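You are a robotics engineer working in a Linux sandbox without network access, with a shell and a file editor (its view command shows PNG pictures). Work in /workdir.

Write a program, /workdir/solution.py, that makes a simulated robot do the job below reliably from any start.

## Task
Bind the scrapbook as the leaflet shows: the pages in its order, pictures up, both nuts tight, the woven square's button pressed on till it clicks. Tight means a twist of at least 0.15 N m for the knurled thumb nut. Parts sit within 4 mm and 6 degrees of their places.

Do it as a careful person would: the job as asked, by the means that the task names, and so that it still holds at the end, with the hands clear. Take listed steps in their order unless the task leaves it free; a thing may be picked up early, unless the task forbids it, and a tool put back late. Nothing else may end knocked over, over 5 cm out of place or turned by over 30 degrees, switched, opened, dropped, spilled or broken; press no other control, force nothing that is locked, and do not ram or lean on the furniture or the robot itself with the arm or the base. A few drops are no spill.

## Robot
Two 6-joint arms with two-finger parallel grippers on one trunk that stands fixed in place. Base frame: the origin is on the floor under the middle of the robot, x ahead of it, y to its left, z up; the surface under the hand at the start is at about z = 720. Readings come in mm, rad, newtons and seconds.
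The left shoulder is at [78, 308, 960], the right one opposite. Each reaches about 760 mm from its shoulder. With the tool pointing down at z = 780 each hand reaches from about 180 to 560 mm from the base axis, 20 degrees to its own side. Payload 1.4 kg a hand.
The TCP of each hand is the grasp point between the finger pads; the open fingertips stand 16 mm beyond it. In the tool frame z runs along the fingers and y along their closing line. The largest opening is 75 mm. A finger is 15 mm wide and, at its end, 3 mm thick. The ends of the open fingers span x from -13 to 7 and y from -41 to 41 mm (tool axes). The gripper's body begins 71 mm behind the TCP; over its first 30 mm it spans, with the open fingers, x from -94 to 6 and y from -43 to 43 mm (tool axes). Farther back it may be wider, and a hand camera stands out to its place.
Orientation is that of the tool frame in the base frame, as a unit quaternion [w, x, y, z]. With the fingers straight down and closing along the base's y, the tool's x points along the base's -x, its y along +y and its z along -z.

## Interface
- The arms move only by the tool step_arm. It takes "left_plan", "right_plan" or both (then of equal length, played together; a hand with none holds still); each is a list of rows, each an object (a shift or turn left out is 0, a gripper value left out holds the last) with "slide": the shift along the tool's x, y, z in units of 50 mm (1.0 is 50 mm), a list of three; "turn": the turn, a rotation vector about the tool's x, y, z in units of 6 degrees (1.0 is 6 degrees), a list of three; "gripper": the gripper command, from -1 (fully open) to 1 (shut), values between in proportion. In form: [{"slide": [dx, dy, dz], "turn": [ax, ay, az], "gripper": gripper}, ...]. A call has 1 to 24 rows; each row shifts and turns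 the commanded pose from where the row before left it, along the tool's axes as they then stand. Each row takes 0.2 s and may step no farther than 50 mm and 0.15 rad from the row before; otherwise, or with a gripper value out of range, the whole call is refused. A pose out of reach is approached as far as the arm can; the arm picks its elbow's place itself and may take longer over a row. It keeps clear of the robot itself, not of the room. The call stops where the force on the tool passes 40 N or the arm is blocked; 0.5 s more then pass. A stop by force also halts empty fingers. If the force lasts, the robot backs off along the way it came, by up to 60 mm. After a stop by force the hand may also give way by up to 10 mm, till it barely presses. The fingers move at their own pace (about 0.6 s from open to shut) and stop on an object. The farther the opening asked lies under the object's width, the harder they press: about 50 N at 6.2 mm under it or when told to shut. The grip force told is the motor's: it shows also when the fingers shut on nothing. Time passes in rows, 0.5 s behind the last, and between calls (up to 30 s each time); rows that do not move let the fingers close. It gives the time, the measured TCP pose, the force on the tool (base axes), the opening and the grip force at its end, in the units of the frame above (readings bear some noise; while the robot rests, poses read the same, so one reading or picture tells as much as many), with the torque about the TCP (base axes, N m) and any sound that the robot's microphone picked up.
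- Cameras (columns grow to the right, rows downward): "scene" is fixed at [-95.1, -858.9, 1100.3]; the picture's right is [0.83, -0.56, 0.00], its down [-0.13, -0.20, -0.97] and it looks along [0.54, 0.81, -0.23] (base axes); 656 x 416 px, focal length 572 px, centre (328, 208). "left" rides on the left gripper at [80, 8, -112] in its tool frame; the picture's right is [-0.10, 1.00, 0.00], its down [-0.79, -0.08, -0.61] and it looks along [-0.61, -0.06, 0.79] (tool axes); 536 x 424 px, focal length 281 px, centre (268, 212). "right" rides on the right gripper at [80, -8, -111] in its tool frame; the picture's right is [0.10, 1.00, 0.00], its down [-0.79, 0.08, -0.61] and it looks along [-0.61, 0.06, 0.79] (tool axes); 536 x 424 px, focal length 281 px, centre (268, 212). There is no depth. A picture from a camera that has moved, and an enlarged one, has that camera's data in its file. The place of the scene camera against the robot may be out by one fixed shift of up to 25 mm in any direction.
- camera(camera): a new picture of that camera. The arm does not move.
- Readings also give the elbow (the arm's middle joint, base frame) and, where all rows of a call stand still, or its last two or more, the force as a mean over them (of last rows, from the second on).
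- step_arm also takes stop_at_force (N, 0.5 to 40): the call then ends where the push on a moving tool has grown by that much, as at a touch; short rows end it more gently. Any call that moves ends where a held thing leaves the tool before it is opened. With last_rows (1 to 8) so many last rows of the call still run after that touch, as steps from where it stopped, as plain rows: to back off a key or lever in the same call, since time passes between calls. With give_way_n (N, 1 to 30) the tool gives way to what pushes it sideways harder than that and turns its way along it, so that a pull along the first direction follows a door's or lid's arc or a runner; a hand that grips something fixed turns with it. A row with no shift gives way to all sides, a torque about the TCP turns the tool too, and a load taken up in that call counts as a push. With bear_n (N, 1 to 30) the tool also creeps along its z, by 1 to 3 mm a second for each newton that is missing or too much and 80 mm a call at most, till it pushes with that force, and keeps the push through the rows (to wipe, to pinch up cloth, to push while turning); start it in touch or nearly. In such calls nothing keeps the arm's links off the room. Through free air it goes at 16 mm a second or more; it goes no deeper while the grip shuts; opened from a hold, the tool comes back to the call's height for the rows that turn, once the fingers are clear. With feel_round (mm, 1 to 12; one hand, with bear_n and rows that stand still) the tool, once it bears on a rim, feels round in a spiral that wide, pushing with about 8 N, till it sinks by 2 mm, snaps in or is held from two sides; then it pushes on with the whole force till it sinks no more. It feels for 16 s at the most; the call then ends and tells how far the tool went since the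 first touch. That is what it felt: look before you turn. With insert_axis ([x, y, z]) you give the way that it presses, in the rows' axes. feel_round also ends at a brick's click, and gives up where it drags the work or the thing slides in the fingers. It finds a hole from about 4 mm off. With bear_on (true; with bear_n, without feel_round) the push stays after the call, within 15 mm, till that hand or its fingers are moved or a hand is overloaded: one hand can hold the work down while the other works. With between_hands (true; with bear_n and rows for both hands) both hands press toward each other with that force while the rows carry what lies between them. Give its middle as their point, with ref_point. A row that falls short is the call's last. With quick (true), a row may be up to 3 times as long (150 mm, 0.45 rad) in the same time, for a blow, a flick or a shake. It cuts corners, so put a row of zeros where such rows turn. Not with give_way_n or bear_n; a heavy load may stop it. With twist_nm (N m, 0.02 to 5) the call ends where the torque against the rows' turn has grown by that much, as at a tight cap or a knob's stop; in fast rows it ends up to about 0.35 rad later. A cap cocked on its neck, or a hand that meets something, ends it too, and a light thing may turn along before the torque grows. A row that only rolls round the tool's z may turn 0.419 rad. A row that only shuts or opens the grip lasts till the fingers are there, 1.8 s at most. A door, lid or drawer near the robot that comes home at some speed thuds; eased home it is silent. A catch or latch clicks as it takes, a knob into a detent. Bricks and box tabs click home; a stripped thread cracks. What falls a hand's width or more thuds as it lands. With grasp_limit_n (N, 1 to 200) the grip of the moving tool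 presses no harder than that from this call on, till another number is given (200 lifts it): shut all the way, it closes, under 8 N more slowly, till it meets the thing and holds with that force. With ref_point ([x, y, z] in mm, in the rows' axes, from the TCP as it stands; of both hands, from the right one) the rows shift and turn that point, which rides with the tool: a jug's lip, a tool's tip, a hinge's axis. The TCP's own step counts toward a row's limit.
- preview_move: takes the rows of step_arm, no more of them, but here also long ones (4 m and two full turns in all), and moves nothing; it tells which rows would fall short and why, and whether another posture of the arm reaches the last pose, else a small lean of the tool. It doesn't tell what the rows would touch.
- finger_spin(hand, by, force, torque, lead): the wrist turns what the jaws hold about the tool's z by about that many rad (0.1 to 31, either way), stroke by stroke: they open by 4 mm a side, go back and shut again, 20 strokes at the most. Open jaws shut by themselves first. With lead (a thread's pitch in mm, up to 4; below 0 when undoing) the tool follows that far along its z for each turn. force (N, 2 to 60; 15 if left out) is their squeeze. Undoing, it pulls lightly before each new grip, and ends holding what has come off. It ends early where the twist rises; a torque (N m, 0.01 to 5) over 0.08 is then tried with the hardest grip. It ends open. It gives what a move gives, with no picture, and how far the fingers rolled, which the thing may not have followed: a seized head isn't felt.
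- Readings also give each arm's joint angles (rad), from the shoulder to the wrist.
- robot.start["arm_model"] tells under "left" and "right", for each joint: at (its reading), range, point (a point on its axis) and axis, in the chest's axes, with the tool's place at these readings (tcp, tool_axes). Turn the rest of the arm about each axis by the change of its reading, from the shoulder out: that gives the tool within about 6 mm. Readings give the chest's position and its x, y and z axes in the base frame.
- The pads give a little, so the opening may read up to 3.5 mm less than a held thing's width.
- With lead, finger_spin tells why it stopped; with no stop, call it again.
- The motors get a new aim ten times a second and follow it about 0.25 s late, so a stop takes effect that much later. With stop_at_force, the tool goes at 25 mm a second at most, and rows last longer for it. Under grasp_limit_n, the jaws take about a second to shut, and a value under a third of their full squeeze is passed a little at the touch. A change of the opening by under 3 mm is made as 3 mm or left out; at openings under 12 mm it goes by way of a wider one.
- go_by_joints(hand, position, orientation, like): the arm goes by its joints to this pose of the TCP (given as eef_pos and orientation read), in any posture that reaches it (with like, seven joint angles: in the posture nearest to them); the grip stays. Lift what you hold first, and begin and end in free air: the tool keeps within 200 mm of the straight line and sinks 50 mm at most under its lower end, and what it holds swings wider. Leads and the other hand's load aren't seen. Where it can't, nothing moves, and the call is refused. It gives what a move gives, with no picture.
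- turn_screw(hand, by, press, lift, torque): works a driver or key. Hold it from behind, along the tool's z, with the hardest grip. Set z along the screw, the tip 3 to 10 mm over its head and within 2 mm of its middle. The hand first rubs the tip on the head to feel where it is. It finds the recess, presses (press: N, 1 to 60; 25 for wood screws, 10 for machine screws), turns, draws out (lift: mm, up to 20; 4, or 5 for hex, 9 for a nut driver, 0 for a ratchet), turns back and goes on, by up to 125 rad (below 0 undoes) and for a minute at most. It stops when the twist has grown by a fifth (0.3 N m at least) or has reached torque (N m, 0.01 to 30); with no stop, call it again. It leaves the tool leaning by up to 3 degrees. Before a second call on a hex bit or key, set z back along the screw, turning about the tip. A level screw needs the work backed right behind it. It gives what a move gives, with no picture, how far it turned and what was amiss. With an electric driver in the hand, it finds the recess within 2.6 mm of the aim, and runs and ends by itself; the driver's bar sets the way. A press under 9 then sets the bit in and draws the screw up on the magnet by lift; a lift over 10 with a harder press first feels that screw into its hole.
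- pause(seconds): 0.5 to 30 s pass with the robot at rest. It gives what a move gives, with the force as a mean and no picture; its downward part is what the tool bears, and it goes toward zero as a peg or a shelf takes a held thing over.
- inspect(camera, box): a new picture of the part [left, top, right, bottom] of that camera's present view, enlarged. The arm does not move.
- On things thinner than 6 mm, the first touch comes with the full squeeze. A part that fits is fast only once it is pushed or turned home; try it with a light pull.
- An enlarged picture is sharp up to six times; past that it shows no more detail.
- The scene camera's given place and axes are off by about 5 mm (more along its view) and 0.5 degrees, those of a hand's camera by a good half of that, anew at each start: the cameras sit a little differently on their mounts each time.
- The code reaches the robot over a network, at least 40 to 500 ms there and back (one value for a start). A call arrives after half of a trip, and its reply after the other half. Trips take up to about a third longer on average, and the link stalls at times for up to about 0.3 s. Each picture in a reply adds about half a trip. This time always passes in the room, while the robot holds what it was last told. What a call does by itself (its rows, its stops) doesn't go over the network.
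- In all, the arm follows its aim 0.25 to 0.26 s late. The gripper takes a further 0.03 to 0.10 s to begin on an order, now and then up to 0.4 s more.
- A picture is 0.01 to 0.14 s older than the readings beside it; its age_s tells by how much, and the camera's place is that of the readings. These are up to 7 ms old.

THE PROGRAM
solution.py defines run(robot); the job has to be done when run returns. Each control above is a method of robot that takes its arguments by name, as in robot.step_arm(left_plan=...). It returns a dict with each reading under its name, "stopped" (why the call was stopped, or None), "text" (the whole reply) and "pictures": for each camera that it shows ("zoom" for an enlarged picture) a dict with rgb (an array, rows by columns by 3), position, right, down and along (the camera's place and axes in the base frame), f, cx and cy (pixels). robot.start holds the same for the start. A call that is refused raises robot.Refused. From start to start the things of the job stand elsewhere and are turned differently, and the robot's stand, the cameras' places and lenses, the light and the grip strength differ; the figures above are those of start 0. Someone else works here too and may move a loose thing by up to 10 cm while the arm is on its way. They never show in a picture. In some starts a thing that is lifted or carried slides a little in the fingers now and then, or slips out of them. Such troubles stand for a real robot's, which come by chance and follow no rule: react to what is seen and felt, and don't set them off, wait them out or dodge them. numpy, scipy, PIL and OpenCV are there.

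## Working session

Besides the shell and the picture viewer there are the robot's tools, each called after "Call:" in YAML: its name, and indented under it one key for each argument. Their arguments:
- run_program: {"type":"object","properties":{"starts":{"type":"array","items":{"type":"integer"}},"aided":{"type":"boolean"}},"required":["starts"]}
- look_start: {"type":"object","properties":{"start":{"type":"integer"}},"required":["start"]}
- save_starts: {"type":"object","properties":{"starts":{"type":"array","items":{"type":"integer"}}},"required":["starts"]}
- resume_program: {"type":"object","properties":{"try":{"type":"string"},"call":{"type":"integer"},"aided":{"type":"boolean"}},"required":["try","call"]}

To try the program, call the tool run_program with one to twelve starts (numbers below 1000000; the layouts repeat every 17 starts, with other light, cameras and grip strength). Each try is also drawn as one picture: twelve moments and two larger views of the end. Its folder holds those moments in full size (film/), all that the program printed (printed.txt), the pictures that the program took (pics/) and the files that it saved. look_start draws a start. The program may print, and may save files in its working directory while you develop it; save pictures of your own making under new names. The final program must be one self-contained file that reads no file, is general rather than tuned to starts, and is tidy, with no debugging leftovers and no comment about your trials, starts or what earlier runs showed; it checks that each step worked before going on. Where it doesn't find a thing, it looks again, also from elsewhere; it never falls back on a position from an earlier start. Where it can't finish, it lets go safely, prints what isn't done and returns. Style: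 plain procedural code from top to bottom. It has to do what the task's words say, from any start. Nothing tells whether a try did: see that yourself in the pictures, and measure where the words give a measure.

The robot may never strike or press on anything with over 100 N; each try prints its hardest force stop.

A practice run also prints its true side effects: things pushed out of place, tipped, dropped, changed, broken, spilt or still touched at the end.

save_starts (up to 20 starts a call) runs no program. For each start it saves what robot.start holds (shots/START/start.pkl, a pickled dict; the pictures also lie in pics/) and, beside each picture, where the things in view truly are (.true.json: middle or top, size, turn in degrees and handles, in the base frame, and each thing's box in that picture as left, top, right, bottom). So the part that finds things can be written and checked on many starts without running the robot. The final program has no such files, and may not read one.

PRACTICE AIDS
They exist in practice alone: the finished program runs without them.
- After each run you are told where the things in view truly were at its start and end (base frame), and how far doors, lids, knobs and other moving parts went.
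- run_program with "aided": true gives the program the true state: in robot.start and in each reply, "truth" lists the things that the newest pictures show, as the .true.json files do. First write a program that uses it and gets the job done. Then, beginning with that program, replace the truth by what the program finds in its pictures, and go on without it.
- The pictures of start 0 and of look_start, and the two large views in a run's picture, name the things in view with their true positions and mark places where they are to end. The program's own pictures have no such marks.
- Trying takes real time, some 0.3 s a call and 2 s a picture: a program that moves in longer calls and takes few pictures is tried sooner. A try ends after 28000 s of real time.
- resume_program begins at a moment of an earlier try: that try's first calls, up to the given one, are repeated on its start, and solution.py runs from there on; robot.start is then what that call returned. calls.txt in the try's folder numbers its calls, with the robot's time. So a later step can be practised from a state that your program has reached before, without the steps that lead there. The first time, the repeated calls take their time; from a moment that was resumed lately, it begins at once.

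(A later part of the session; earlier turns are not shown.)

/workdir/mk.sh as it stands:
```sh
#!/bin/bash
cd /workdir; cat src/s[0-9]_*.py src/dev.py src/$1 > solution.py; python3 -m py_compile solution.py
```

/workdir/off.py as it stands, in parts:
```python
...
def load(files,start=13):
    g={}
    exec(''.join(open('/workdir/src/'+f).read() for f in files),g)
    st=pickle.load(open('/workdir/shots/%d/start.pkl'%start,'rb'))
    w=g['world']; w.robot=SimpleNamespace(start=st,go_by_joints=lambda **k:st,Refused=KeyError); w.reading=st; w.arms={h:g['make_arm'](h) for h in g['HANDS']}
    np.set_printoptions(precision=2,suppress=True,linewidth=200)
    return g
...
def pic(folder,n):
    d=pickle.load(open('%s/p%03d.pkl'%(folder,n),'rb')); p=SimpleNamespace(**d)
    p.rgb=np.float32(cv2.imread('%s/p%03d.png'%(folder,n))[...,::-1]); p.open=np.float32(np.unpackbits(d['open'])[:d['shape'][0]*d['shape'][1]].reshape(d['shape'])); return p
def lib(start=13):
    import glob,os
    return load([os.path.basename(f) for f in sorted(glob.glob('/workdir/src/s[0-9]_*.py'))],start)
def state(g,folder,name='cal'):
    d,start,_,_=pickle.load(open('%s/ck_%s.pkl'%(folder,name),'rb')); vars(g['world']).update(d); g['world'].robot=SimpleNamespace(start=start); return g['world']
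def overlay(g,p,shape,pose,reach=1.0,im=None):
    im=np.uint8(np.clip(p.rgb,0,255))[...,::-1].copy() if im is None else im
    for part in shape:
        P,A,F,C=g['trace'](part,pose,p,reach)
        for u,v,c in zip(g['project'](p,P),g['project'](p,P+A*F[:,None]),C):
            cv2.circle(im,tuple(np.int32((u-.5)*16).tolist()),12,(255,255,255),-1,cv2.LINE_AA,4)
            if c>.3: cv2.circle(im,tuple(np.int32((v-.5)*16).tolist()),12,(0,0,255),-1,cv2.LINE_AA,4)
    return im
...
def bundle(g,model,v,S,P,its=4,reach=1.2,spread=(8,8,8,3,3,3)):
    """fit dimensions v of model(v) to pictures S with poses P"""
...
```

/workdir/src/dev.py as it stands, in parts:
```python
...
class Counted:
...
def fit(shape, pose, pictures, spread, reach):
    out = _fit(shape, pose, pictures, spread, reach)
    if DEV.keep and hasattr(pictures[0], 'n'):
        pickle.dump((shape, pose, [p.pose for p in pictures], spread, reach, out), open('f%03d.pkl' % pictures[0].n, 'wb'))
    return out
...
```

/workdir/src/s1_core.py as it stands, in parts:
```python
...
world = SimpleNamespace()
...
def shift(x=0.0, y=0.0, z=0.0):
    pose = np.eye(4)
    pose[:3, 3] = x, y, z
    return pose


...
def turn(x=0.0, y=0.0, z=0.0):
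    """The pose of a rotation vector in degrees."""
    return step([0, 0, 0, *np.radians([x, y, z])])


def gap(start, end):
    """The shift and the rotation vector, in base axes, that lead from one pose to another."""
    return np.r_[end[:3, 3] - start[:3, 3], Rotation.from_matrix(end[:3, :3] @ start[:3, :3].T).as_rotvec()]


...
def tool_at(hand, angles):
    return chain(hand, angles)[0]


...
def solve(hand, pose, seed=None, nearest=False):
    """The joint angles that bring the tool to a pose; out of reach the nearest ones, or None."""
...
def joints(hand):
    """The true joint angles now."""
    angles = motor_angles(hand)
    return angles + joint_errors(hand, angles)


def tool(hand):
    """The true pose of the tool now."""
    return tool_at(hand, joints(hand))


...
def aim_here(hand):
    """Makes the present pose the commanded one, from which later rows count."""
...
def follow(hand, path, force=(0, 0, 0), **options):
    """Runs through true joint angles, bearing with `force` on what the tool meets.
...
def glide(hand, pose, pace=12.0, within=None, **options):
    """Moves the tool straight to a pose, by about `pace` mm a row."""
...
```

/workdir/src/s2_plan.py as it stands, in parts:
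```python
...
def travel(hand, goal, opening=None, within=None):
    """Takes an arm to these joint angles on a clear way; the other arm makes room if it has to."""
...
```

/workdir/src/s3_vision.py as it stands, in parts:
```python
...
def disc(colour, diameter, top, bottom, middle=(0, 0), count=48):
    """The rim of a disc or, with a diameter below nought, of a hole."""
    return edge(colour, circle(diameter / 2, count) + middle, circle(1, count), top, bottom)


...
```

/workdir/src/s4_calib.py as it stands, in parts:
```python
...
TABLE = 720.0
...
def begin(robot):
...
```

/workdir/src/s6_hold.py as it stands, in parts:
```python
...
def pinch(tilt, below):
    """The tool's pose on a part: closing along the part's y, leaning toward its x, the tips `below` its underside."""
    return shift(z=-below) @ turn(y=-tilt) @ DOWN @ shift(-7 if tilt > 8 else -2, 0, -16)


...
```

View /tmp/m.png

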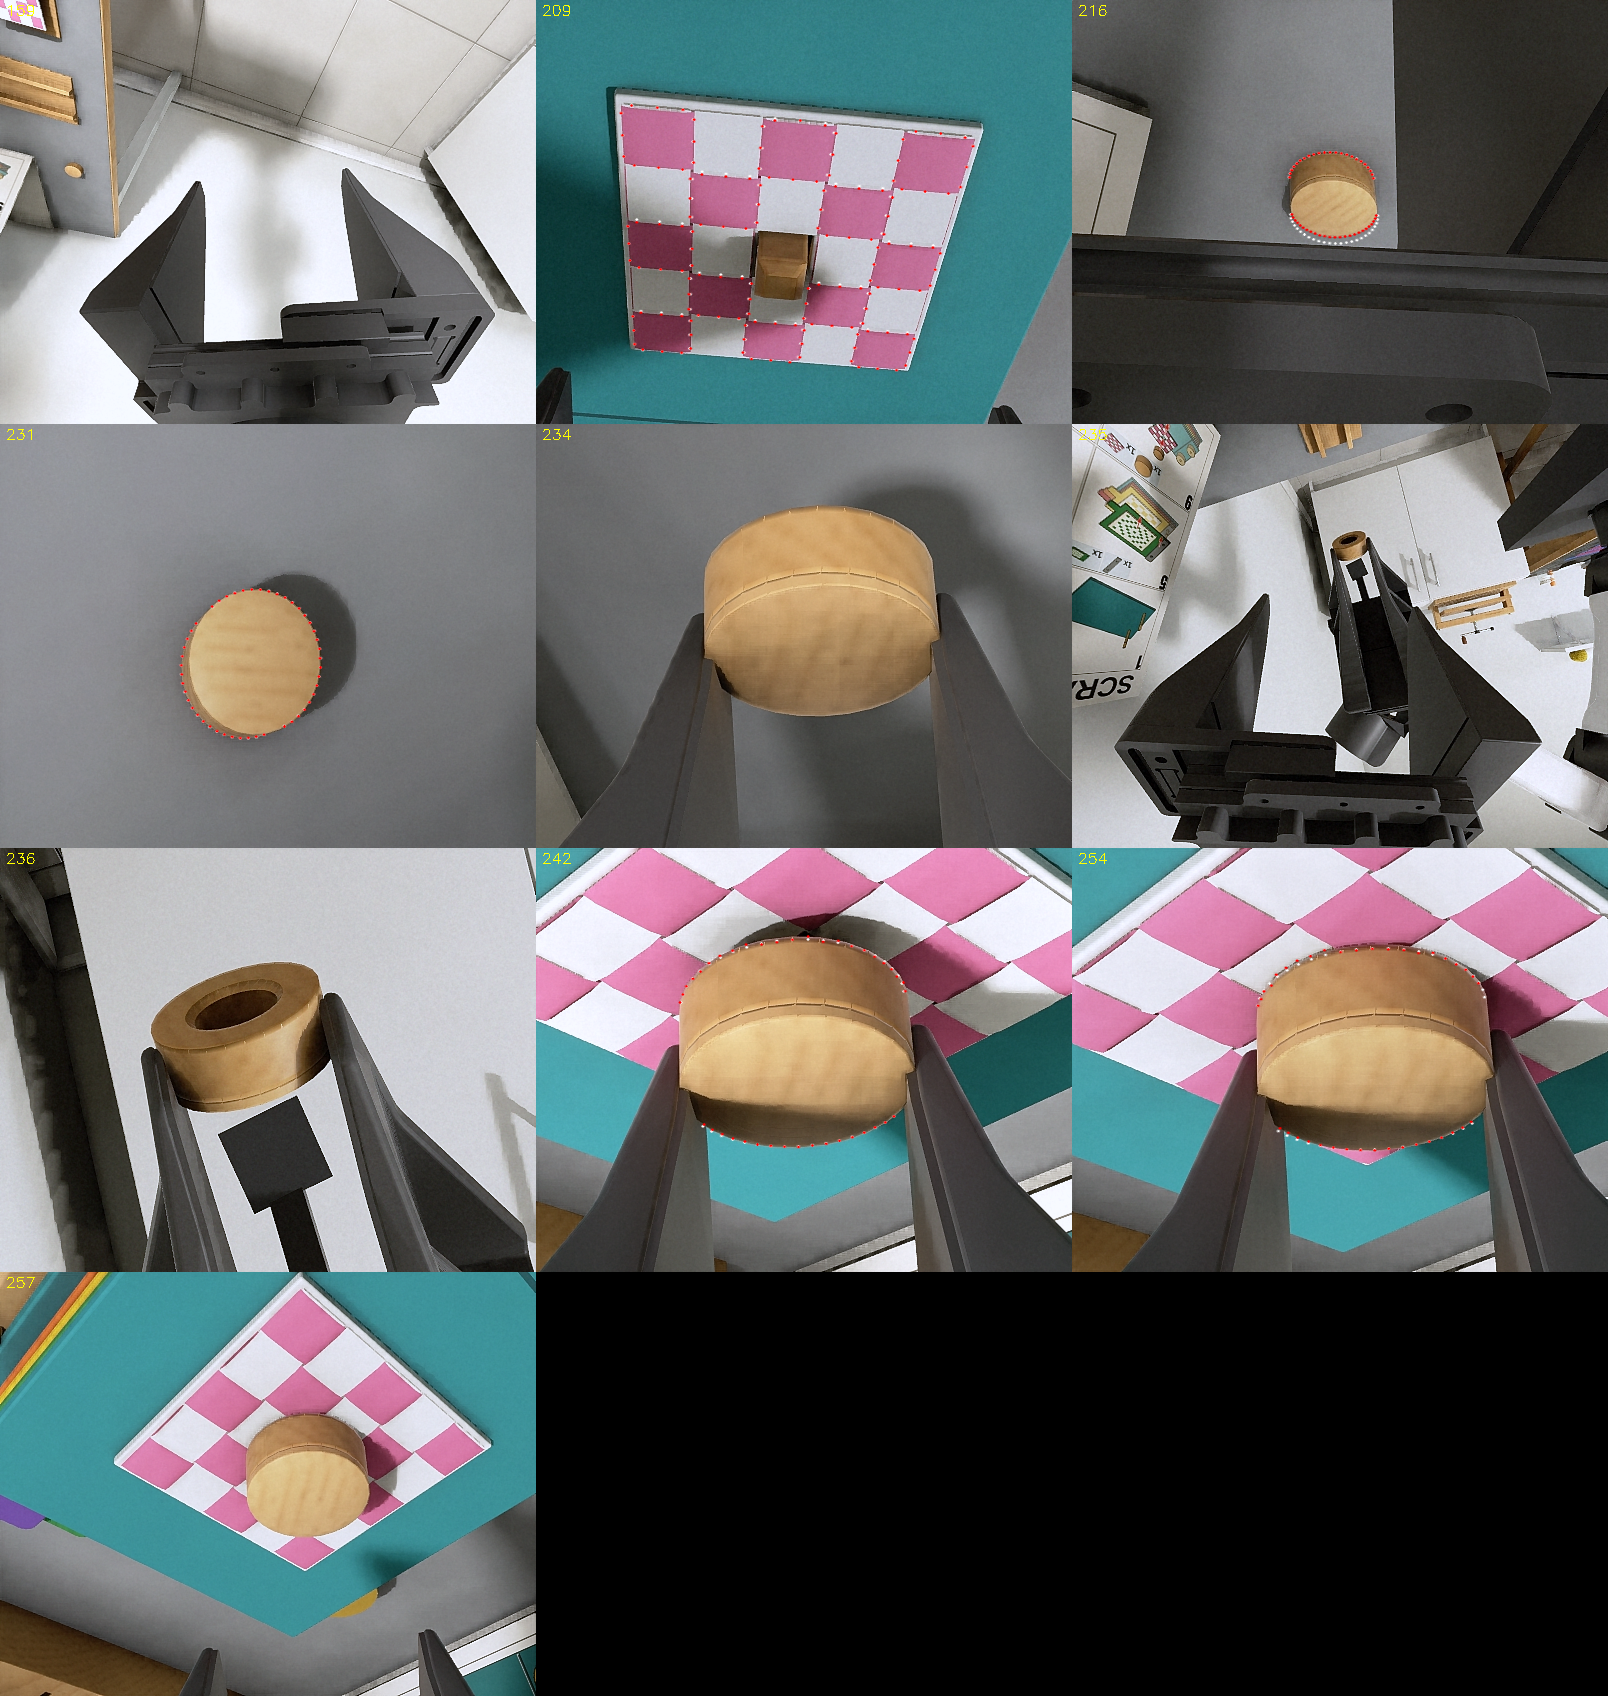

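```bash
cd /workdir && cat off.py x12.py; sed -n 1,30p x10.py | cut -c1-400; grep -h laid runs/024_start*/notes.txt | cut -c1-100 | awk '{print $4,$5,$6,$7,$8,$9,$10,$11}' | cut -c1-5,18- | paste - - | head -24
```

```text
import sys,pickle,numpy as np
from types import SimpleNamespace
def load(files,start=13):
    g={}
    exec(''.join(open('/workdir/src/'+f).read() for f in files),g)
    st=pickle.load(open('/workdir/shots/%d/start.pkl'%start,'rb'))
    w=g['world']; w.robot=SimpleNamespace(start=st,go_by_joints=lambda **k:st,Refused=KeyError); w.reading=st; w.arms={h:g['make_arm'](h) for h in g['HANDS']}
    np.set_printoptions(precision=2,suppress=True,linewidth=200)
    return g
import cv2
def pic(folder,n):
    d=pickle.load(open('%s/p%03d.pkl'%(folder,n),'rb')); p=SimpleNamespace(**d)
    p.rgb=np.float32(cv2.imread('%s/p%03d.png'%(folder,n))[...,::-1]); p.open=np.float32(np.unpackbits(d['open'])[:d['shape'][0]*d['shape'][1]].reshape(d['shape'])); return p
def lib(start=13):
    import glob,os
    return load([os.path.basename(f) for f in sorted(glob.glob('/workdir/src/s[0-9]_*.py'))],start)
def state(g,folder,name='cal'):
    d,start,_,_=pickle.load(open('%s/ck_%s.pkl'%(folder,name),'rb')); vars(g['world']).update(d); g['world'].robot=SimpleNamespace(start=start); return g['world']
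def overlay(g,p,shape,pose,reach=1.0,im=None):
    im=np.uint8(np.clip(p.rgb,0,255))[...,::-1].copy() if im is None else im
    for part in shape:
        P,A,F,C=g['trace'](part,pose,p,reach)
        for u,v,c in zip(g['project'](p,P),g['project'](p,P+A*F[:,None]),C):
            cv2.circle(im,tuple(np.int32((u-.5)*16).tolist()),12,(255,255,255),-1,cv2.LINE_AA,4)
            if c>.3: cv2.circle(im,tuple(np.int32((v-.5)*16).tolist()),12,(0,0,255),-1,cv2.LINE_AA,4)
    return im
def rect(g,p,pose,xr,yr,res=0.2):
    xs=np.arange(xr[0],xr[1],res)+res/2; ys=np.arange(yr[1],yr[0],-res)-res/2
    X,Y=np.meshgrid(xs,ys); P=g['placed'](pose,np.stack([X,Y,0*X],-1)); uv=g['project'](p,P)
    return g['pixels_at'](p.rgb,uv),g['pixels_at'](p.open,uv)
def ruled(im,xr,yr,res=0.2,stepmm=10):
    im=np.uint8(np.clip(im,0,255))[...,::-1].copy()
    for x in range(int(np.ceil(xr[0]/stepmm))*stepmm,int(xr[1]),stepmm):
        u=int(round((x-xr[0])/res)); cv2.line(im,(u,0),(u,8),(255,255,255),1); cv2.putText(im,str(x),(u-8,20),0,.35,(255,255,255),1)
        for y in range(int(np.ceil(yr[0]/stepmm))*stepmm,int(yr[1]),stepmm):
            v=int(round((yr[1]-y)/res)); cv2.circle(im,(u,v),1,(255,255,255),-1)
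    for y in range(int(np.ceil(yr[0]/stepmm))*stepmm,int(yr[1]),stepmm):
        v=int(round((yr[1]-y)/res)); cv2.putText(im,str(y),(2,v+4),0,.35,(255,255,255),1)
    return im
def recal(g,f):
    """old dataset -> new calibration"""
    w=state(g,f); old=w.book; S=[]; w.reading=w.robot.start
    for h in g['HANDS']:
        a=w.arms[h]; a.base=np.eye(4); a.offsets=a.errors[:6]; a.give=a.errors[6:9]; a.lens=g['step'](a.errors[9:])
    import glob
    P=[pic(f,n+1) for n in range(len(glob.glob(f+'/p*.pkl')))]
    for p in P[:-16]:
        if p.f<400: continue
        p.pose=g['true_camera'](p.hand,p.read); B,sh=g['fit']([g['BACK_COVER']],old,[p],(5,5,5,2,2,2),4); B,sh=g['fit'](g['BOOK'],B,[p],(15,15,15,4,4,4),2.5)
        if sh>.5: S.append((p.hand,p.read,np.linalg.inv(p.pose)@B))
    w.errors=np.zeros(42); g['calibrate'](S)
    for p in P: p.pose=g['true_camera'](p.hand,p.read)
    print(f,len(S),w.book[:3,3],g['heading'](w.book),np.sqrt((w.misses**2).mean(0)))
    return w,P
def show(ims,cols,out='/tmp/m.png',size=(536,424)):
    ims=[cv2.resize(i if i.dtype==np.uint8 else np.uint8(np.clip(i,0,255))[...,::-1],size) for i in ims]
    while len(ims)%cols: ims.append(0*ims[0])
    cv2.imwrite(out,np.vstack([np.hstack(ims[i:i+cols]) for i in range(0,len(ims),cols)]))
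def bundle(g,model,v,S,P,its=4,reach=1.2,spread=(8,8,8,3,3,3)):
    """fit dimensions v of model(v) to pictures S with poses P"""
    v=np.array(v,float); outline=g['outline']
    for it in range(its):
        sh=model(v); A=[];b=[]; alt=[model(v+1e-3*np.eye(len(v))[j]) for j in range(len(v))]; shares=[]
        for i,p in enumerate(S):
            P[i],share=g['fit'](sh,P[i],[p],spread,reach); shares.append(share); rows=[];F=[];C=[]
            for k,part in enumerate(sh):
                pts,ac=outline(part,P[i],p.pose[:3,3]); t=g['trace'](part,P[i],p,reach)
                if not len(t[0]): continue
                idx=[np.abs(pts-q).sum(1).argmin() for q in t[0]]
                d=[((outline(m[k],P[i],p.pose[:3,3])[0]-pts)*ac).sum(1)[idx]/1e-3 if len(m[k].points)==len(pts) else np.zeros(len(idx)) for m in alt]
                rows.append(np.c_[np.array(d).T,t[1],np.cross(t[0]-P[i][:3,3],t[1])]);F.append(t[2]);C.append(t[3])
            R=np.vstack(rows);F=np.concatenate(F);C=np.concatenate(C); w=np.sqrt(C/(1+(F/(reach/2))**2)**2)
            R=R*w[:,None];F=F*w; Q,_=np.linalg.qr(R[:,-6:]); A.append(R[:,:-6]-Q@(Q.T@R[:,:-6])); b.append(F-Q@(Q.T@F))
        A=np.vstack(A);b=np.concatenate(b); v=v+np.linalg.solve(A.T@A+.3*np.eye(len(v)),A.T@b)
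    print(v,'rms %.3f share %.2f'%(b.std(),np.mean(shares))); return v
from x10 import *
for s,(B,n1,n2,b) in L.items():
    w.boxes={}; put_box("table", np.eye(4), (150, -900, 600), (1000, 900, TABLE)); put_box("loose things", np.eye(4), (150, -900, 600), (1000, 900, TABLE + 20)); put_box("platform", np.eye(4), (-60, -400, 780), (182, 400, 862))
    w.book=shift(*B,738); note_furniture(); w.boxes.pop('pages'); w.boxes.pop('posts'); put_box('book',w.book,(-48,-80,0),(48,67,28)); w.stack=28; w.cover=on_spine(25)
    for i, p in enumerate(HOLES): put_box('nut%d' % i, on_post(p, 28), (-10, -10, 0), (10, 10, 12))
    out=[]
    for n in (n1,n2):
        for post in HOLES:
            t=time.time(); p=plan_nut(shift(*n,720),[post])
            out.append('none' if p is None else '%.2f %s t%.0f y%.0f %s'%(p[0],p[1][0],np.degrees(np.arccos(-p[2][2,2])),heading(p[3]),list(map(int,sweep(p[1],post,p[2])))))
    square=w.book@shift(-75,280,-2)
    plans = [(*best_yaw(hand, [level(square), on_peg(6)], pinch(tilt, 2.5), 70, (-90, 0, 90)), hand, tilt) for hand, tilt in product(HANDS, TILTS)]
    sq=max(plans, key=lambda plan: plan[0] - plan[3] / 500)
    plans=[]
    for hand, tilt in product(HANDS, TILTS):
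        hold = shift(-1) @ pinch(tilt, -3)
        (w1, y1), (w2, y2) = best_yaw(hand, [shift(*b,720)], hold, 38), best_yaw(hand, [on_peg(3)], hold, 34)
        plans.append((round(min(w1 + 0.3, w2) - tilt / 100,2), hand, tilt, int(y1), int(y2)))
    print(s,' | '.join(out),'SQ %.2f'%sq[0],sq[1:],'BU %.2f'%max(plans)[0],max(plans)[1:],flush=True)
from off import *
import time
g=lib(0); globals().update(g); w=g['world']
L={0:((395,-133),(311,-205),(476,-212),(560,172)),1:((345,-83),(259,16),(558,247),(465,230)),2:((495,-33),(598,-125),(701,245),(572,0)),3:((395,67),(285,16),(506,179),(284,265)),
4:((445,-83),(291,234),(351,-10),(352,118)),5:((445,67),(364,67),(550,20),(374,256)),6:((495,-33),(375,227),(392,-112),(614,121)),7:((445,-33),(393,-144),(488,-179),(408,137)),
8:((445,-83),(307,-38),(463,259),(299,124)),9:((445,17),(326,57),(374,363),(401,170)),10:((445,-83),(380,-203),(647,225),(530,-9)),11:((495,-33),(411,201),(580,-126),(345,73)),
12:((495,17),(344,124),(351,-96),(450,189)),13:((445,17),(319,22),(528,-54),(351,89)),14:((445,-83),(326,269),(694,161),(601,152)),15:((495,17),(485,135),(550,-80),(600,-63)),16:((495,-83),(572,-48),(572,-48),(374,70))}
if __name__=='__main__':
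  for s,(B,n1,n2,b) in L.items():
    w.boxes={}; put_box("table", np.eye(4), (150, -900, 600), (1000, 900, TABLE)); put_box("platform", np.eye(4), (-60, -400, 780), (182, 400, 862))
    w.book=shift(*B,738); note_furniture(); w.boxes.pop('pages'); put_box('book',w.book,(-48,-80,0),(48,67,38)); w.stack=28
    out=[]
    for n in (n1,n2):
        for post in HOLES:
            t=time.time(); p=plan_nut(shift(*n,720),[post])
            out.append('none' if p is None else '%.2f %s t%.0f y%.0f %s'%(p[0],p[1][0],np.degrees(np.arccos(-p[2][2,2])),heading(p[3]),list(map(int,sweep(p[1],on_post(post,28),p[2])))))
    print(s,' | '.join(out),'%.1fs'%(time.time()-t))
0.8759 [ 0.79 -0.37 1.2 0.82 -0.02 0.97]	0.8869 [-1.18 -0.38 -1.2 -0.29 0.05 0.05] 
0.9004 [-0.14 -1.15 0.99 0.19 0.48 0.58] 	0.8216 [-0.01 -0.79 -1.39 -0.86 0.25 -0.01] 
0.8224 [ 0.17 0.17 -0.26 0.09 0.32 0.73]	0.7867 [ 0.46 0.09 -1.15 -0.25 -0.26 0.44]
0.8045 [ 0. 0.66 -1.18 -0.51 0.07 -0.61]	0.8625 [-0.24 -0.3 -2.02 -0.76 0.71 0.17] 
0.8816 [-0.33 -1.15 -0.37 0.45 0.45 1.13] 	0.9009 [ 0.17 -0.42 -2.39 -0.85 0.92 0.34]
0.9004 [ 0.49 1.14 0.43 -0.32 -0.22 0.26]	0.8599 [-1.25 -0.15 -1.07 -0.82 0.17 -0.06] 
0.9004 [ 0.58 0.55 0.05 -0.29 0.05 0.52]	0.865 [ 0.08 -0.6 -1.65 -0.56 0.19 0.19]
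0.8327 [ 0.8 0.72 -0.09 0.16 0.09 0.53]	0.8834 [-0.5 0.73 -1.27 -0.57 0.08 -0.25] 
0.8168 [-0.74 -0.62 -1.87 -0.31 -1.06 -0.79] 	0.865 [-1.15 -0.75 -1.72 -0.38 0.24 -0.06] 
0.906 [ 0.22 -0.45 -0.18 0.46 0.56 -0.14]	0.9148 [-0.75 -0.67 -1.8 -0.21 0.46 -0.05] 
0.906 [ 0.37 0.52 0.37 0.48 -0.22 0.11]	0.8625 [-0.58 0.48 -1.24 -0.88 0.31 0.27] 
0.8759 [-0.46 0.17 -0.6 -0.2 0.06 1.32] 	0.845 [-1.14 -0.26 -1.08 -0.79 0.8 0.02] 
0.8853 [-0.21 -0.81 -0.27 0.66 -0.55 0.77] 	0.8869 [ 1.1 -1.34 -1.67 -0.78 0.14 -0.06]
0.8168 [ 0.04 -0.15 -0.29 0.01 0.13 0.33]	0.865 [-1.06 -0.45 -2.03 -0.69 0.47 0.19] 
0.8722 [ 0.39 -0.14 -0.28 -0.07 0.87 -0.11]	0.9009 [-0.66 -0.79 -2.45 -0.73 0.76 0.33] 
0.9126 [-0.26 0.32 0.06 -0.27 -0.03 0.12] 	0.8964 [-1.32 -1.14 -0.75 0.56 -0.05 0.14] 
0.8816 [-1.02 -1.68 0.29 -0.3 0.74 0.81] 	0.8077 [-1.22 0.47 -0.69 0.04 -0.69 0.41] 
0.8299 [-0.19 -1.79 -1.35 -0.02 -0.62 0.38] 	0.7494 [-1.27 -0.19 -1.27 -0.26 -0.18 -0.16] 
0.8788 [-0.19 -0.88 0.08 0.29 0.26 0.03] 	0.7902 [-0.83 -1.1 -1.68 -0.74 -1.15 0.37] 
0.8384 [ 0.27 0.76 -1.41 -0.17 -0.26 -0.41]	0.865 [-0.8 0.45 -2.05 0.03 -0.91 0.78] 
```

```bash
cd /workdir && python3 - <<'E'
from off import *
import pickle, json, glob
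g=lib(0)
log=pickle.load(open('runs/029_start0/log.pkl','rb'))
for h,aim,q,J,f,t,tm in log[-14:]:
    print(h,'%.0f'%tm,np.round(aim-q,3),np.round((J@(aim-q))[:3],1),f,t)
for f in glob.glob('shots/14/pics/*.true.json')[:1]:
    d=json.load(open(f))
    for t in (d if isinstance(d,list) else d.get('things',d)): print(str(t)[:200])
E
tail -5 runs/029_start0/calls.txt | cut -c1-300
```

```text
left 1763 [ 0.01  0.01  0.01 -0.01  0.01 -0.  ] [-2.2  0.2 -9. ] [-2.0, 2.0, 0.2] [0.02, 0.0, 0.01]
left 1765 [ 0.    0.01  0.01 -0.01  0.    0.  ] [-2.8  0.7 -9.5] [2.3, -2.7, 0.1] [0.05, 0.01, 0.02]
left 1770 [ 0.    0.01  0.02 -0.02  0.01  0.01] [ -2.6   2.4 -11.1] [0.5, -1.2, 2.1] [0.04, 0.0, -0.01]
left 1773 [ 0.    0.03  0.01  0.04 -0.   -0.  ] [ -9.7  13.1 -20.8] [0.1, -0.5, 1.4] [-0.01, -0.01, 0.01]
left 1776 [ 0.    0.04  0.02  0.06 -0.01 -0.  ] [-16.7  22.5 -34.4] [0.6, -1.2, 3.2] [0.02, -0.04, 0.0]
left 1779 [-0.    0.04  0.04  0.09 -0.01  0.  ] [-23.2  32.4 -42.6] [2.5, -2.3, 6.2] [0.03, 0.05, 0.0]
left 1782 [ 0.    0.06  0.03  0.12 -0.01  0.  ] [-30.5  37.5 -53.5] [1.4, 0.1, 7.9] [0.01, -0.03, -0.02]
left 1785 [ 0.    0.08  0.04  0.14 -0.01 -0.  ] [-35.9  48.4 -68.7] [0.9, -2.0, 9.2] [0.05, 0.0, 0.0]
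left 1788 [ 0.    0.1   0.06  0.16 -0.02  0.  ] [-44.9  57.6 -83.2] [0.4, 0.2, 12.5] [0.06, -0.02, -0.03]
left 1795 [ 0.    0.07  0.04  0.14 -0.02  0.  ] [-35.4  43.8 -61.2] [1.5, -1.5, 9.2] [0.05, -0.04, 0.0]
left 1796 [-0.    0.02  0.02  0.08 -0.01  0.01] [-16.2  21.5 -23.5] [-0.2, -0.9, 1.5] [0.03, -0.08, -0.02]
left 1798 [ 0.01 -0.03 -0.01  0.02  0.    0.  ] [-1.8 -2.5 14. ] [0.9, -1.1, -2.8] [-0.02, 0.0, 0.02]
left 1801 [-0. -0. -0.  0. -0. -0.] [-0.2 -0.3  0.6] [0.2, -0.2, -0.4] [0.0, -0.03, 0.03]
left 1803 [ 0.   -0.02 -0.01  0.01  0.    0.  ] [ 1.5 -3.5 14.1] [-0.8, 1.0, -1.9] [-0.04, -0.06, 0.0]
{'name': 'red scrapbook page', 'centre': [516.0, -308.0, 797.0], 'size': [143.0, 90.0, 5.0], 'yaw': 180.0, 'tilt': 91, 'foot_top_z': [726.0, 869.0], 'box': [363, 150, 388, 210]}
{'name': 'spine spacer', 'centre': [485.0, 220.0, 735.0], 'size': [16.0, 90.0, 3.0], 'yaw': -91.0, 'tilt': 0, 'foot_top_z': [734.0, 737.0], 'box': [171, 296, 222, 320]}
{'name': 'orange scrapbook page', 'centre': [348.0, -308.0, 797.0], 'size': [143.0, 90.0, 5.0], 'yaw': 180.0, 'tilt': 91, 'foot_top_z': [726.0, 869.0]}
{'name': 'spine spacer', 'centre': [485.0, 176.0, 735.0], 'size': [16.0, 90.0, 3.0], 'yaw': -90.0, 'tilt': 0, 'foot_top_z': [734.0, 737.0], 'box': [194, 285, 245, 307]}
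{'name': 'yellow scrapbook page', 'centre': [432.0, -308.0, 797.0], 'size': [143.0, 90.0, 5.0], 'yaw': 180.0, 'tilt': 91, 'foot_top_z': [726.0, 869.0], 'box': [399, 164, 408, 218]}
{'name': 'spine spacer', 'centre': [485.0, 132.0, 735.0], 'size': [16.0, 90.0, 3.0], 'yaw': -89.0, 'tilt': 0, 'foot_top_z': [734.0, 737.0], 'box': [216, 275, 266, 296]}
{'name': 'green scrapbook page', 'centre': [474.0, -308.0, 797.0], 'size': [143.0, 90.0, 5.0], 'yaw': -180.0, 'tilt': 91, 'foot_top_z': [726.0, 869.0], 'box': [381, 148, 406, 214]}
{'name': 'spine spacer', 'centre': [485.0, 88.0, 735.0], 'size': [16.0, 90.0, 3.0], 'yaw': -91.0, 'tilt': 0, 'foot_top_z': [734.0, 737.0], 'box': [236, 266, 285, 285]}
{'name': 'purple scrapbook page', 'centre': [390.0, -308.0, 797.0], 'size': [143.0, 90.0, 5.0], 'yaw': -180.0, 'tilt': 91, 'foot_top_z': [726.0, 869.0]}
{'name': 'spine spacer', 'centre': [485.0, 44.0, 735.0], 'size': [16.0, 90.0, 3.0], 'yaw': -90.0, 'tilt': 0, 'foot_top_z': [734.0, 737.0], 'box': [255, 257, 303, 275]}
{'name': 'scrapbook front cover', 'centre': [555.0, -308.0, 792.0], 'size': [133.0, 96.0, 13.0], 'yaw': 180.0, 'tilt': 90, 'foot_top_z': [726.0, 859.0], 'box': [345, 145, 372, 207]}
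{'name': 'woven square', 'centre': [370.0, 197.0, 737.0], 'size': [54.0, 54.0, 3.0], 'yaw': -86.0, 'tilt': 0, 'foot_top_z': [736.0, 739.0], 'box': [239, 310, 297, 340]}
{'name': 'wooden button', 'centre': [601.0, 152.0, 725.0], 'size': [24.0, 24.0, 11.0], 'yaw': 43.0, 'tilt': 0, 'foot_top_z': [720.0, 731.0], 'box': [172, 271, 188, 283]}
{'name': 'knurled thumb nut', 'centre': [694.0, 161.0, 726.0], 'size': [25.0, 25.0, 12.0], 'yaw': 74.0, 'tilt': 0, 'foot_top_z': [720.0, 732.0], 'box': [131, 258, 147, 269]}
{'name': 'knurled thumb nut', 'centre': [326.0, 269.0, 726.0], 'size': [25.0, 25.0, 12.0], 'yaw': 77.0, 'tilt': 0, 'foot_top_z': [720.0, 732.0], 'box': [245, 358, 267, 377]}
{'name': 'yellow bead', 'centre': [330.0, -563.0, 727.0], 'size': [15.0, 15.0, 14.0], 'yaw': 0.0, 'tilt': 0, 'foot_top_z': [720.0, 733.0], 'box': [499, 196, 506, 203]}
836 1797.9 s step_arm
837 1799.1 s go_by_joints
838 1800.8 s step_arm
839 1803.2 s step_arm
840 1803.6 s inspect
```

```bash
cd /workdir && cat > src/t_push.py <<'E'
def extra(): return [(k[:40], str(v)[:200]) for k, v in world.reading.items() if not k.startswith(('left', 'right', 'chest', 'text', 'pict', 'truth', 'time', 'stops')) and v]
def run(robot):
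    begin(Counted(robot)); hand = 'left'; world.boxes.pop('loose things'); world.boxes.pop('pages'); world.margin = 10
    def touch(x, y, tilt):
        pose = shift(x, y, TABLE) @ turn(z=-10) @ pinch(tilt, 0)
        travel(hand, solve(hand, shift(z=60) @ pose), 0)
        for z in range(50, -60, -10):
            glide(hand, shift(z=z) @ pose, 4)
            if gap(shift(z=z) @ pose, tool(hand))[2] > 12: break
        return joints(hand), tool(hand)
    def show(*a): print(*a, gap(start, tool(hand)) * [1, 1, 1, 57, 57, 57], world.reading[hand + '_contact_force'], world.reading[hand + '_torque'], 'lag %.0f' % norm(gap(tool(hand), tool_at(hand, world.arms[hand].aim))[:3]), extra())
    def off():
        aim_here(hand); glide(hand, shift(z=50) @ start, 6)
    for x, y, tilt in ((420, 330, 15), (560, 330, 30)):
        angles, start = touch(x, y, tilt)
        for f in range(8, 44, 3):
            ok = follow(hand, [angles] * 3, force=(0, 0, -f)); show('A', f)
            if not ok: break
        off()
        angles, start = touch(x, y, tilt)
        for f in (10, 18, 26):
            axis = list(start[:3, :3].T @ [0, 0, -1])
            try: world.reading = robot.step_arm(left_plan=[{}] * 20, bear_n=f, insert_axis=axis)
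            except robot.Refused as e: print(e); break
            show('B', f)
        off()
        angles, start = touch(x, y, tilt)
        follow(hand, [angles] * 3, force=(0, 0, -8)); follow(hand, [angles] * 3, force=(0, 0, -15)); show('C')
        for f in (18, 26):
            axis = list(tool_at(hand, world.arms[hand].aim)[:3, :3].T @ [0, 0, -1])
            try: world.reading = robot.step_arm(left_plan=[{}] * 20, bear_n=f, insert_axis=axis)
            except robot.Refused as e: print(e); break
            show('C', f)
        off()
E
./mk.sh t_push.py
```

```text
(no output)
```

Call:
run_program:
  starts: [0]

```text
start 0: the program ran to its end; ended at 278 s after 132 calls; force stops 0; side effects: none; picture: runs/030_start0/film.png
truly, at the start (base frame, mm): red scrapbook page middle [466.0, -358.0, 797.0], turned 180.0 degrees; spine spacer middle [435.0, 170.0, 735.0], turned -91.0 degrees; orange scrapbook page middle [298.0, -358.0, 797.0], turned 180.0 degrees; spine spacer middle [435.0, 126.0, 735.0], turned -90.0 degrees; yellow scrapbook page middle [382.0, -358.0, 797.0], turned 180.0 degrees; spine spacer middle [435.0, 82.0, 735.0], turned -89.0 degrees; green scrapbook page middle [424.0, -358.0, 797.0], turned -180.0 degrees; spine spacer middle [435.0, 38.0, 735.0], turned -91.0 degrees; purple scrapbook page middle [340.0, -358.0, 797.0], turned -180.0 degrees; spine spacer middle [435.0, -6.0, 735.0], turned -90.0 degrees; scrapbook front cover middle [505.0, -358.0, 792.0], turned 180.0 degrees; woven square middle [320.0, 147.0, 737.0], turned -86.0 degrees; wooden button middle [560.0, 172.0, 725.0], turned -17.0 degrees; knurled thumb nut middle [311.0, -205.0, 726.0], turned 41.0 degrees; yellow bead middle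 [280.0, -563.0, 727.0], turned 0.0 degrees; yellow bead middle [280.0, -613.0, 727.0], turned 0.0 degrees
truly, at the end (base frame, mm): red scrapbook page middle [466.0, -358.0, 797.0], turned 180.0 degrees; spine spacer middle [435.0, 170.0, 735.0], turned -91.0 degrees; orange scrapbook page middle [298.0, -358.0, 797.0], turned 180.0 degrees; spine spacer middle [435.0, 126.0, 735.0], turned -90.0 degrees; yellow scrapbook page middle [382.0, -358.0, 797.0], turned 180.0 degrees; spine spacer middle [435.0, 82.0, 735.0], turned -89.0 degrees; green scrapbook page middle [424.0, -358.0, 797.0], turned -180.0 degrees; spine spacer middle [435.0, 38.0, 735.0], turned -91.0 degrees; purple scrapbook page middle [340.0, -358.0, 797.0], turned -180.0 degrees; spine spacer middle [435.0, -6.0, 735.0], turned -90.0 degrees; scrapbook front cover middle [505.0, -358.0, 792.0], turned 180.0 degrees; woven square middle [320.0, 147.0, 737.0], turned -86.0 degrees; wooden button middle [560.0, 172.0, 725.0], turned -17.0 degrees; knurled thumb nut middle [311.0, -205.0, 726.0], turned 41.0 degrees; yellow bead middle [280.0, -563.0, 727.0], turned 0.0 degrees; yellow bead middle [280.0, -613.0, 727.0], turned 0.0 degrees
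 0.0, 0.0] lag 7 []
A 41 [-92.7   -8.1  -50.4   -1.3   15.95   0.25] [-0.1, 0.8, 0.4] [0.01, -0.03, -0.02] lag 6 []
B 10 [  0.3  -0.1 -79.9  -0.    0.   -0. ] [-1.7, 0.5, 0.9] [0.02, 0.05, -0.02] lag 77 []
B 18 [   2.1    -0.4  -159.5     0.01   -0.     -0.11] [-1.3, -0.2, 1.1] [0.01, 0.03, -0.02] lag 157 []
B 26 [   5.7    -0.5  -239.3    -0.02   -0.58   -0.23] [-1.4, -0.2, 2.2] [0.05, -0.02, -0.03] lag 236 []
C [-22.5   -2.6  -14.4   -0.59   3.97   0.1 ] [0.2, -0.5, 0.6] [0.0, 0.02, 0.04] lag 8 []
C 18 [-29.4   -3.1  -95.2   -0.7    5.13  -0.04] [-0.8, 0.7, 1.7] [0.02, 0.04, 0.01] lag 76 []
C 26 [ -28.9    -3.3  -175.3    -0.8     5.25   -0.06] [-0.5, -0.2, 0.9] [0.01, -0.02, -0.02] lag 156 []
A 8 [-29.7   -2.5  -23.9   -0.2    6.02   0.03] [-0.2, -0.3, 0.9] [0.0, -0.04, -0.01] lag 12 []
A 11 [-36.5   -1.9  -26.5   -0.36   7.33   0.19] [-0.1, 0.7, 0.8] [0.01, -0.04, -0.01] lag 12 []
A 14 [-52.3   -4.7  -37.6   -0.5   10.46  -0.07] [0.1, -0.2, 0.8] [0.0, -0.04, -0.01] lag 11 []
A 17 [-69.1   -3.7  -47.    -0.8   13.5    0.22] [-0.1, -0.9, 1.1] [-0.01, -0.04, 0.01] lag 10 []
A 20 [-85.    -7.1  -56.3   -0.86  16.28  -0.01] [-1.2, 0.2, 1.5] [-0.05, -0.03, -0.01] lag 10 []
A 23 [-100.4    -5.5   -64.5    -0.81   19.16    0.26] [0.3, 0.4, 0.9] [0.02, -0.01, -0.07] lag 10 []
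A 26 [-115.8    -8.3   -73.2    -0.92   21.81    0.13] [-0.7, -0.5, 1.0] [-0.01, -0.02, -0.02] lag 10 []
A 29 [-132.5    -7.4   -79.5    -0.97   24.91    0.34] [-0.9, -1.0, 0.9] [-0.03, -0.02, -0.04] lag 10 []
A 32 [-150.3   -10.1   -85.9    -1.26   28.02    0.13] [-1.2, 0.1, 0.4] [-0.02, -0.01, -0.01] lag 8 []
A 35 [-165.9    -9.6   -91.1    -1.34   30.78    0.35] [0.7, -0.6, 0.8] [0.01, 0.0, 0.03] lag 9 []
A 38 [-182.8   -12.4   -95.8    -1.55   33.65    0.15] [0.0, 0.6, 0.4] [0.0, -0.02, 0.0] lag 8 []
A 41 [-199.1   -11.4   -99.9    -1.49   36.74    0.38] [0.3, 0.2, 1.1] [-0.04, -0.05, 0.0] lag 8 []
B 10 [  2.5   -0.1  -79.8   -0.12  -0.1   -0.03] [-2.1, 0.3, 2.0] [0.0, 0.02, -0.01] lag 76 []
B 18 [   3.6    -0.1  -159.4    -0.12   -0.1    -0.03] [-3.3, -0.1, 2.5] [-0.01, 0.07, -0.02] lag 156 []
B 26 [   9.2     0.2  -238.3     0.03   -1.2    -0.08] [-3.3, 0.0, 2.3] [-0.03, -0.02, -0.02] lag 235 []
C [-59.    -4.   -41.3   -0.71  11.4    0.11] [1.3, 0.0, 0.1] [-0.03, 0.0, 0.02] lag 9 []
C 18 [ -66.8    -4.7  -123.     -0.9    13.03    0.01] [-1.7, -0.7, 1.7] [0.01, 0.03, 0.05] lag 75 []
C 26 [ -65.4    -4.3  -202.7    -0.91   12.92    0.01] [-2.1, 0.3, 1.7] [0.01, 0.05, 0.0] lag 155 []
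```

```bash
cd /workdir && sed -i 's/((420, 330, 15), (560, 330, 30))/((315, 10, 12), (510, 70, 28))/; s/turn(z=-10) @ pinch/turn(z=-35) @ pinch/' src/t_push.py && sed -i "s/def show(\*a): print(/def show(*a): note(/" src/t_push.py && ./mk.sh t_push.py
```

```text
(no output)
```

Call:
run_program:
  starts: [0]

```text
start 0: the program ran to its end; ended at 207 s after 104 calls; force stops 0; side effects: none; picture: runs/031_start0/film.png
truly, at the start (base frame, mm): red scrapbook page middle [466.0, -358.0, 797.0], turned 180.0 degrees; spine spacer middle [435.0, 170.0, 735.0], turned -91.0 degrees; orange scrapbook page middle [298.0, -358.0, 797.0], turned 180.0 degrees; spine spacer middle [435.0, 126.0, 735.0], turned -90.0 degrees; yellow scrapbook page middle [382.0, -358.0, 797.0], turned 180.0 degrees; spine spacer middle [435.0, 82.0, 735.0], turned -89.0 degrees; green scrapbook page middle [424.0, -358.0, 797.0], turned -180.0 degrees; spine spacer middle [435.0, 38.0, 735.0], turned -91.0 degrees; purple scrapbook page middle [340.0, -358.0, 797.0], turned -180.0 degrees; spine spacer middle [435.0, -6.0, 735.0], turned -90.0 degrees; scrapbook front cover middle [505.0, -358.0, 792.0], turned 180.0 degrees; woven square middle [320.0, 147.0, 737.0], turned -86.0 degrees; wooden button middle [560.0, 172.0, 725.0], turned -17.0 degrees; knurled thumb nut middle [311.0, -205.0, 726.0], turned 41.0 degrees; yellow bead middle [280.0, -563.0, 727.0], turned 0.0 degrees; yellow bead middle [280.0, -613.0, 727.0], turned 0.0 degrees
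truly, at the end (base frame, mm): red scrapbook page middle [466.0, -358.0, 797.0], turned 180.0 degrees; spine spacer middle [435.0, 170.0, 735.0], turned -91.0 degrees; orange scrapbook page middle [298.0, -358.0, 797.0], turned 180.0 degrees; spine spacer middle [435.0, 126.0, 735.0], turned -90.0 degrees; yellow scrapbook page middle [382.0, -358.0, 797.0], turned 180.0 degrees; spine spacer middle [435.0, 82.0, 735.0], turned -89.0 degrees; green scrapbook page middle [424.0, -358.0, 797.0], turned -180.0 degrees; spine spacer middle [435.0, 38.0, 735.0], turned -91.0 degrees; purple scrapbook page middle [340.0, -358.0, 797.0], turned -180.0 degrees; spine spacer middle [435.0, -6.0, 735.0], turned -90.0 degrees; scrapbook front cover middle [505.0, -358.0, 792.0], turned 180.0 degrees; woven square middle [320.0, 147.0, 737.0], turned -86.0 degrees; wooden button middle [560.0, 172.0, 725.0], turned -17.0 degrees; knurled thumb nut middle [311.0, -205.0, 726.0], turned 41.0 degrees; scrapbook leaflet middle [645.0, -98.0, 853.0], turned -92.0 degrees; yellow bead middle [280.0, -563.0, 727.0], turned 0.0 degrees
```

```bash
cd /workdir && cut -c1-330 runs/031_start0/notes.txt
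```

```text
  24 p000 A 8 [-0.3   0.5   0.9  -0.07  0.14 -0.01] [-0.2, 0.3, 7.7] [0.02, 0.03, 0.01] lag 23 []
  25 p000 A 11 [-0.9   0.3   0.1   0.34 -0.12 -0.22] [-1.7, 1.9, 12.4] [-0.05, 0.0, 0.0] lag 34 []
  27 p000 A 14 [-0.    1.2   0.    0.28  0.15  0.01] [-0.1, -0.9, 13.8] [0.11, 0.04, -0.01] lag 39 []
  28 p000 A 17 [-1.3   0.3  -0.3   0.27  0.03 -0.2 ] [1.3, -1.0, 16.0] [0.06, 0.1, -0.01] lag 44 []
  30 p000 A 20 [-0.4   1.6  -0.6   0.25  0.04  0.02] [-0.8, 1.3, 18.9] [0.03, 0.01, 0.0] lag 53 []
  32 p000 A 23 [-1.8   0.5  -1.1   0.59  0.29 -0.19] [1.1, 0.5, 20.6] [0.04, 0.06, 0.0] lag 61 []
  33 p000 A 26 [-2.    3.5  -2.1   0.61  0.4  -0.08] [0.3, -1.3, 22.9] [0.11, 0.11, 0.01] lag 67 []
  35 p000 A 29 [-3.5   2.6  -2.2   0.63  0.4  -0.19] [2.0, -1.2, 24.6] [0.05, 0.07, -0.02] lag 69 []
  36 p000 A 32 [-2.4   3.9  -2.8   0.75  0.49  0.07] [-0.1, -1.0, 27.7] [0.1, 0.08, 0.0] lag 77 []
  38 p000 A 35 [-4.5   4.2  -5.4   0.98  0.76 -0.18] [-0.8, -1.5, 29.8] [0.04, 0.06, 0.02] lag 82 []
  39 p000 A 38 [-4.3   6.   -7.1   1.36  0.89 -0.01] [-0.6, 0.1, 31.3] [0.02, 0.01, -0.07] lag 89 []
  41 p000 A 41 [-4.8   5.6  -7.3   1.18  1.07 -0.04] [0.5, 0.4, 34.6] [0.1, 0.07, 0.0] lag 97 []
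  64 p000 B 10 [ 0.1  0.   0.3 -0.   0.  -0. ] [-3.2, 1.9, 11.7] [0.0, 0.01, -0.01] lag 27 []
  69 p000 B 18 [-0.   -0.1  -0.5   0.18  0.18  0.  ] [-4.8, 4.5, 20.0] [0.08, 0.04, 0.04] lag 26 []
  74 p000 B 26 [ 0.   -0.1  -1.4   0.5   0.45  0.05] [-4.3, 4.9, 25.7] [0.15, 0.06, -0.02] lag 25 []
  95 p000 C [-0.8   0.5  -0.1   0.01 -0.   -0.11] [1.5, -1.2, 15.7] [0.1, 0.07, 0.04] lag 45 []
 100 p000 C 18 [-0.9   0.4  -0.5   0.01 -0.01 -0.14] [1.6, -0.7, 18.5] [0.1, 0.14, 0.03] lag 45 []
 105 p000 C 26 [-1.    0.5  -1.5   0.04  0.09 -0.15] [-1.8, 3.1, 26.2] [0.06, 0.09, 0.02] lag 44 []
 126 p000 A 8 [-1.    0.2  -0.3   0.17  0.18  0.01] [-0.4, 0.3, 7.1] [0.03, 0.0, 0.02] lag 47 []
 128 p000 A 11 [-1.1   0.7  -0.8   0.07  0.21 -0.02] [0.1, 0.0, 11.3] [0.05, 0.04, -0.03] lag 64 []
 129 p000 A 14 [-2.    0.1  -1.5   0.27  0.41 -0.08] [-0.4, 0.3, 12.8] [0.02, 0.08, -0.01] lag 77 []
 131 p000 A 17 [-3.5   1.7  -2.1   0.21  0.31  0.03] [-1.1, 0.0, 14.3] [-0.03, -0.05, -0.01] lag 92 []
 132 p000 A 20 [-4.2   0.6  -3.4   0.47  0.95 -0.19] [-1.8, 0.1, 20.9] [-0.02, -0.02, -0.02] lag 117 []
 134 p000 A 23 [-6.    3.2  -4.9   0.72  1.11 -0.05] [1.0, -0.8, 19.0] [-0.01, -0.04, -0.03] lag 122 []
 135 p000 A 26 [-6.8   2.   -5.6   0.68  1.24 -0.19] [-1.4, -0.5, 21.0] [-0.06, -0.08, -0.02] lag 132 []
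 137 p000 A 29 [-6.8   3.6  -6.6   0.87  1.55 -0.05] [-0.9, -0.6, 24.4] [-0.05, -0.06, 0.03] lag 148 []
 139 p000 stopped: stopped in row 3 (left hand): the arm was blocked (hand on something outside); the commanded pose is now the measured one
 139 p000 A 32 [-0.6  -0.9   0.8  -0.09 -0.   -0.16] [-1.1, 1.2, 7.8] [-0.01, -0.01, -0.03] lag 0 [('stopped', 'stopped in row 3 (left hand): the arm was blocked (hand on something outside); the commanded pose is now the measured one'), ('stopped in row 3 (left hand)', 'the arm was blocked (hand on something outside); the comman
 162 p000 B 10 [ 0.1  0.   0.3 -0.  -0.   0. ] [-4.5, 3.3, 12.3] [0.08, 0.11, -0.08] lag 28 []
 166 p000 B 18 [ 0.3  0.1 -0.8  0.  -0.   0. ] [-9.2, 5.4, 19.6] [0.04, 0.08, -0.01] lag 27 []
 171 p000 B 26 [ 0.4  -0.2  -2.    0.26  0.44  0.06] [-14.4, 7.9, 26.8] [0.05, 0.09, 0.01] lag 26 []
 193 p000 C [-3.    0.6  -2.1   0.4   0.72 -0.21] [-0.3, -0.1, 16.9] [-0.04, 0.03, 0.02] lag 95 []
 198 p000 C 18 [-2.7   0.6  -2.3   0.36  0.61 -0.2 ] [-2.7, 1.4, 19.6] [0.0, 0.0, 0.02] lag 95 []
 202 p000 C 26 [-2.4   0.3  -3.2   0.5   1.06 -0.2 ] [-5.6, 2.9, 26.3] [0.01, 0.0, -0.04] lag 94 []
```

```bash
cd /workdir && cat > x13.py <<'E'
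from off import *
g=lib(0); globals().update(g); f='runs/029_start0'; w=state(g,f,'square')
S=[];P=[]
for n in (216,231,233,240,242,244,254):
    p=pic(f,n); shape,pose,poses,spread,reach,out=pickle.load(open('%s/f%03d.pkl'%(f,n),'rb')); p.pose=poses[0]; S.append(p); P.append(out[0])
model=lambda v:[disc('wood',24,v[0],0),disc(None,v[1],11,11),disc('wood',v[1],11,11)]
v=bundle(g,model,[9.5,23.2],S,P,its=6,reach=1.2,spread=(3,3,3,1,1,.1))
for p,q in zip(S,P): print(gap(w.book,q)*[1,1,1,57,57,57], fit(model(v),q,[p],(1,1,1,.5,.5,.1),1)[1])
show([overlay(g,p,model(v),q) for p,q in zip(S,P)][:6],3)
E
python3 x13.py
```

```text
[11.09 24.26] rms 0.109 share 0.70
[167.74 304.   -22.1   -0.11   0.62   0.  ] 0.7735849056603774
[171.45 303.76 -19.41   0.62  -1.05   0.  ] 0.8679245283018868
[171.63 305.3  -17.94   0.57  -0.18   0.  ] 0.7861635220125787
[ -4.27 -18.68  47.43   2.06   2.45 -39.81] 0.6198347107438017
[ -3.6  -19.55  32.87   0.7   -0.41 -40.19] 0.6198347107438017
[ -2.88 -19.72  32.24   0.58  -0.7  -40.21] 0.6229508196721312
[ -1.22 -20.55  27.69   1.65   1.69 -40.49] 0.6115702479338843
```

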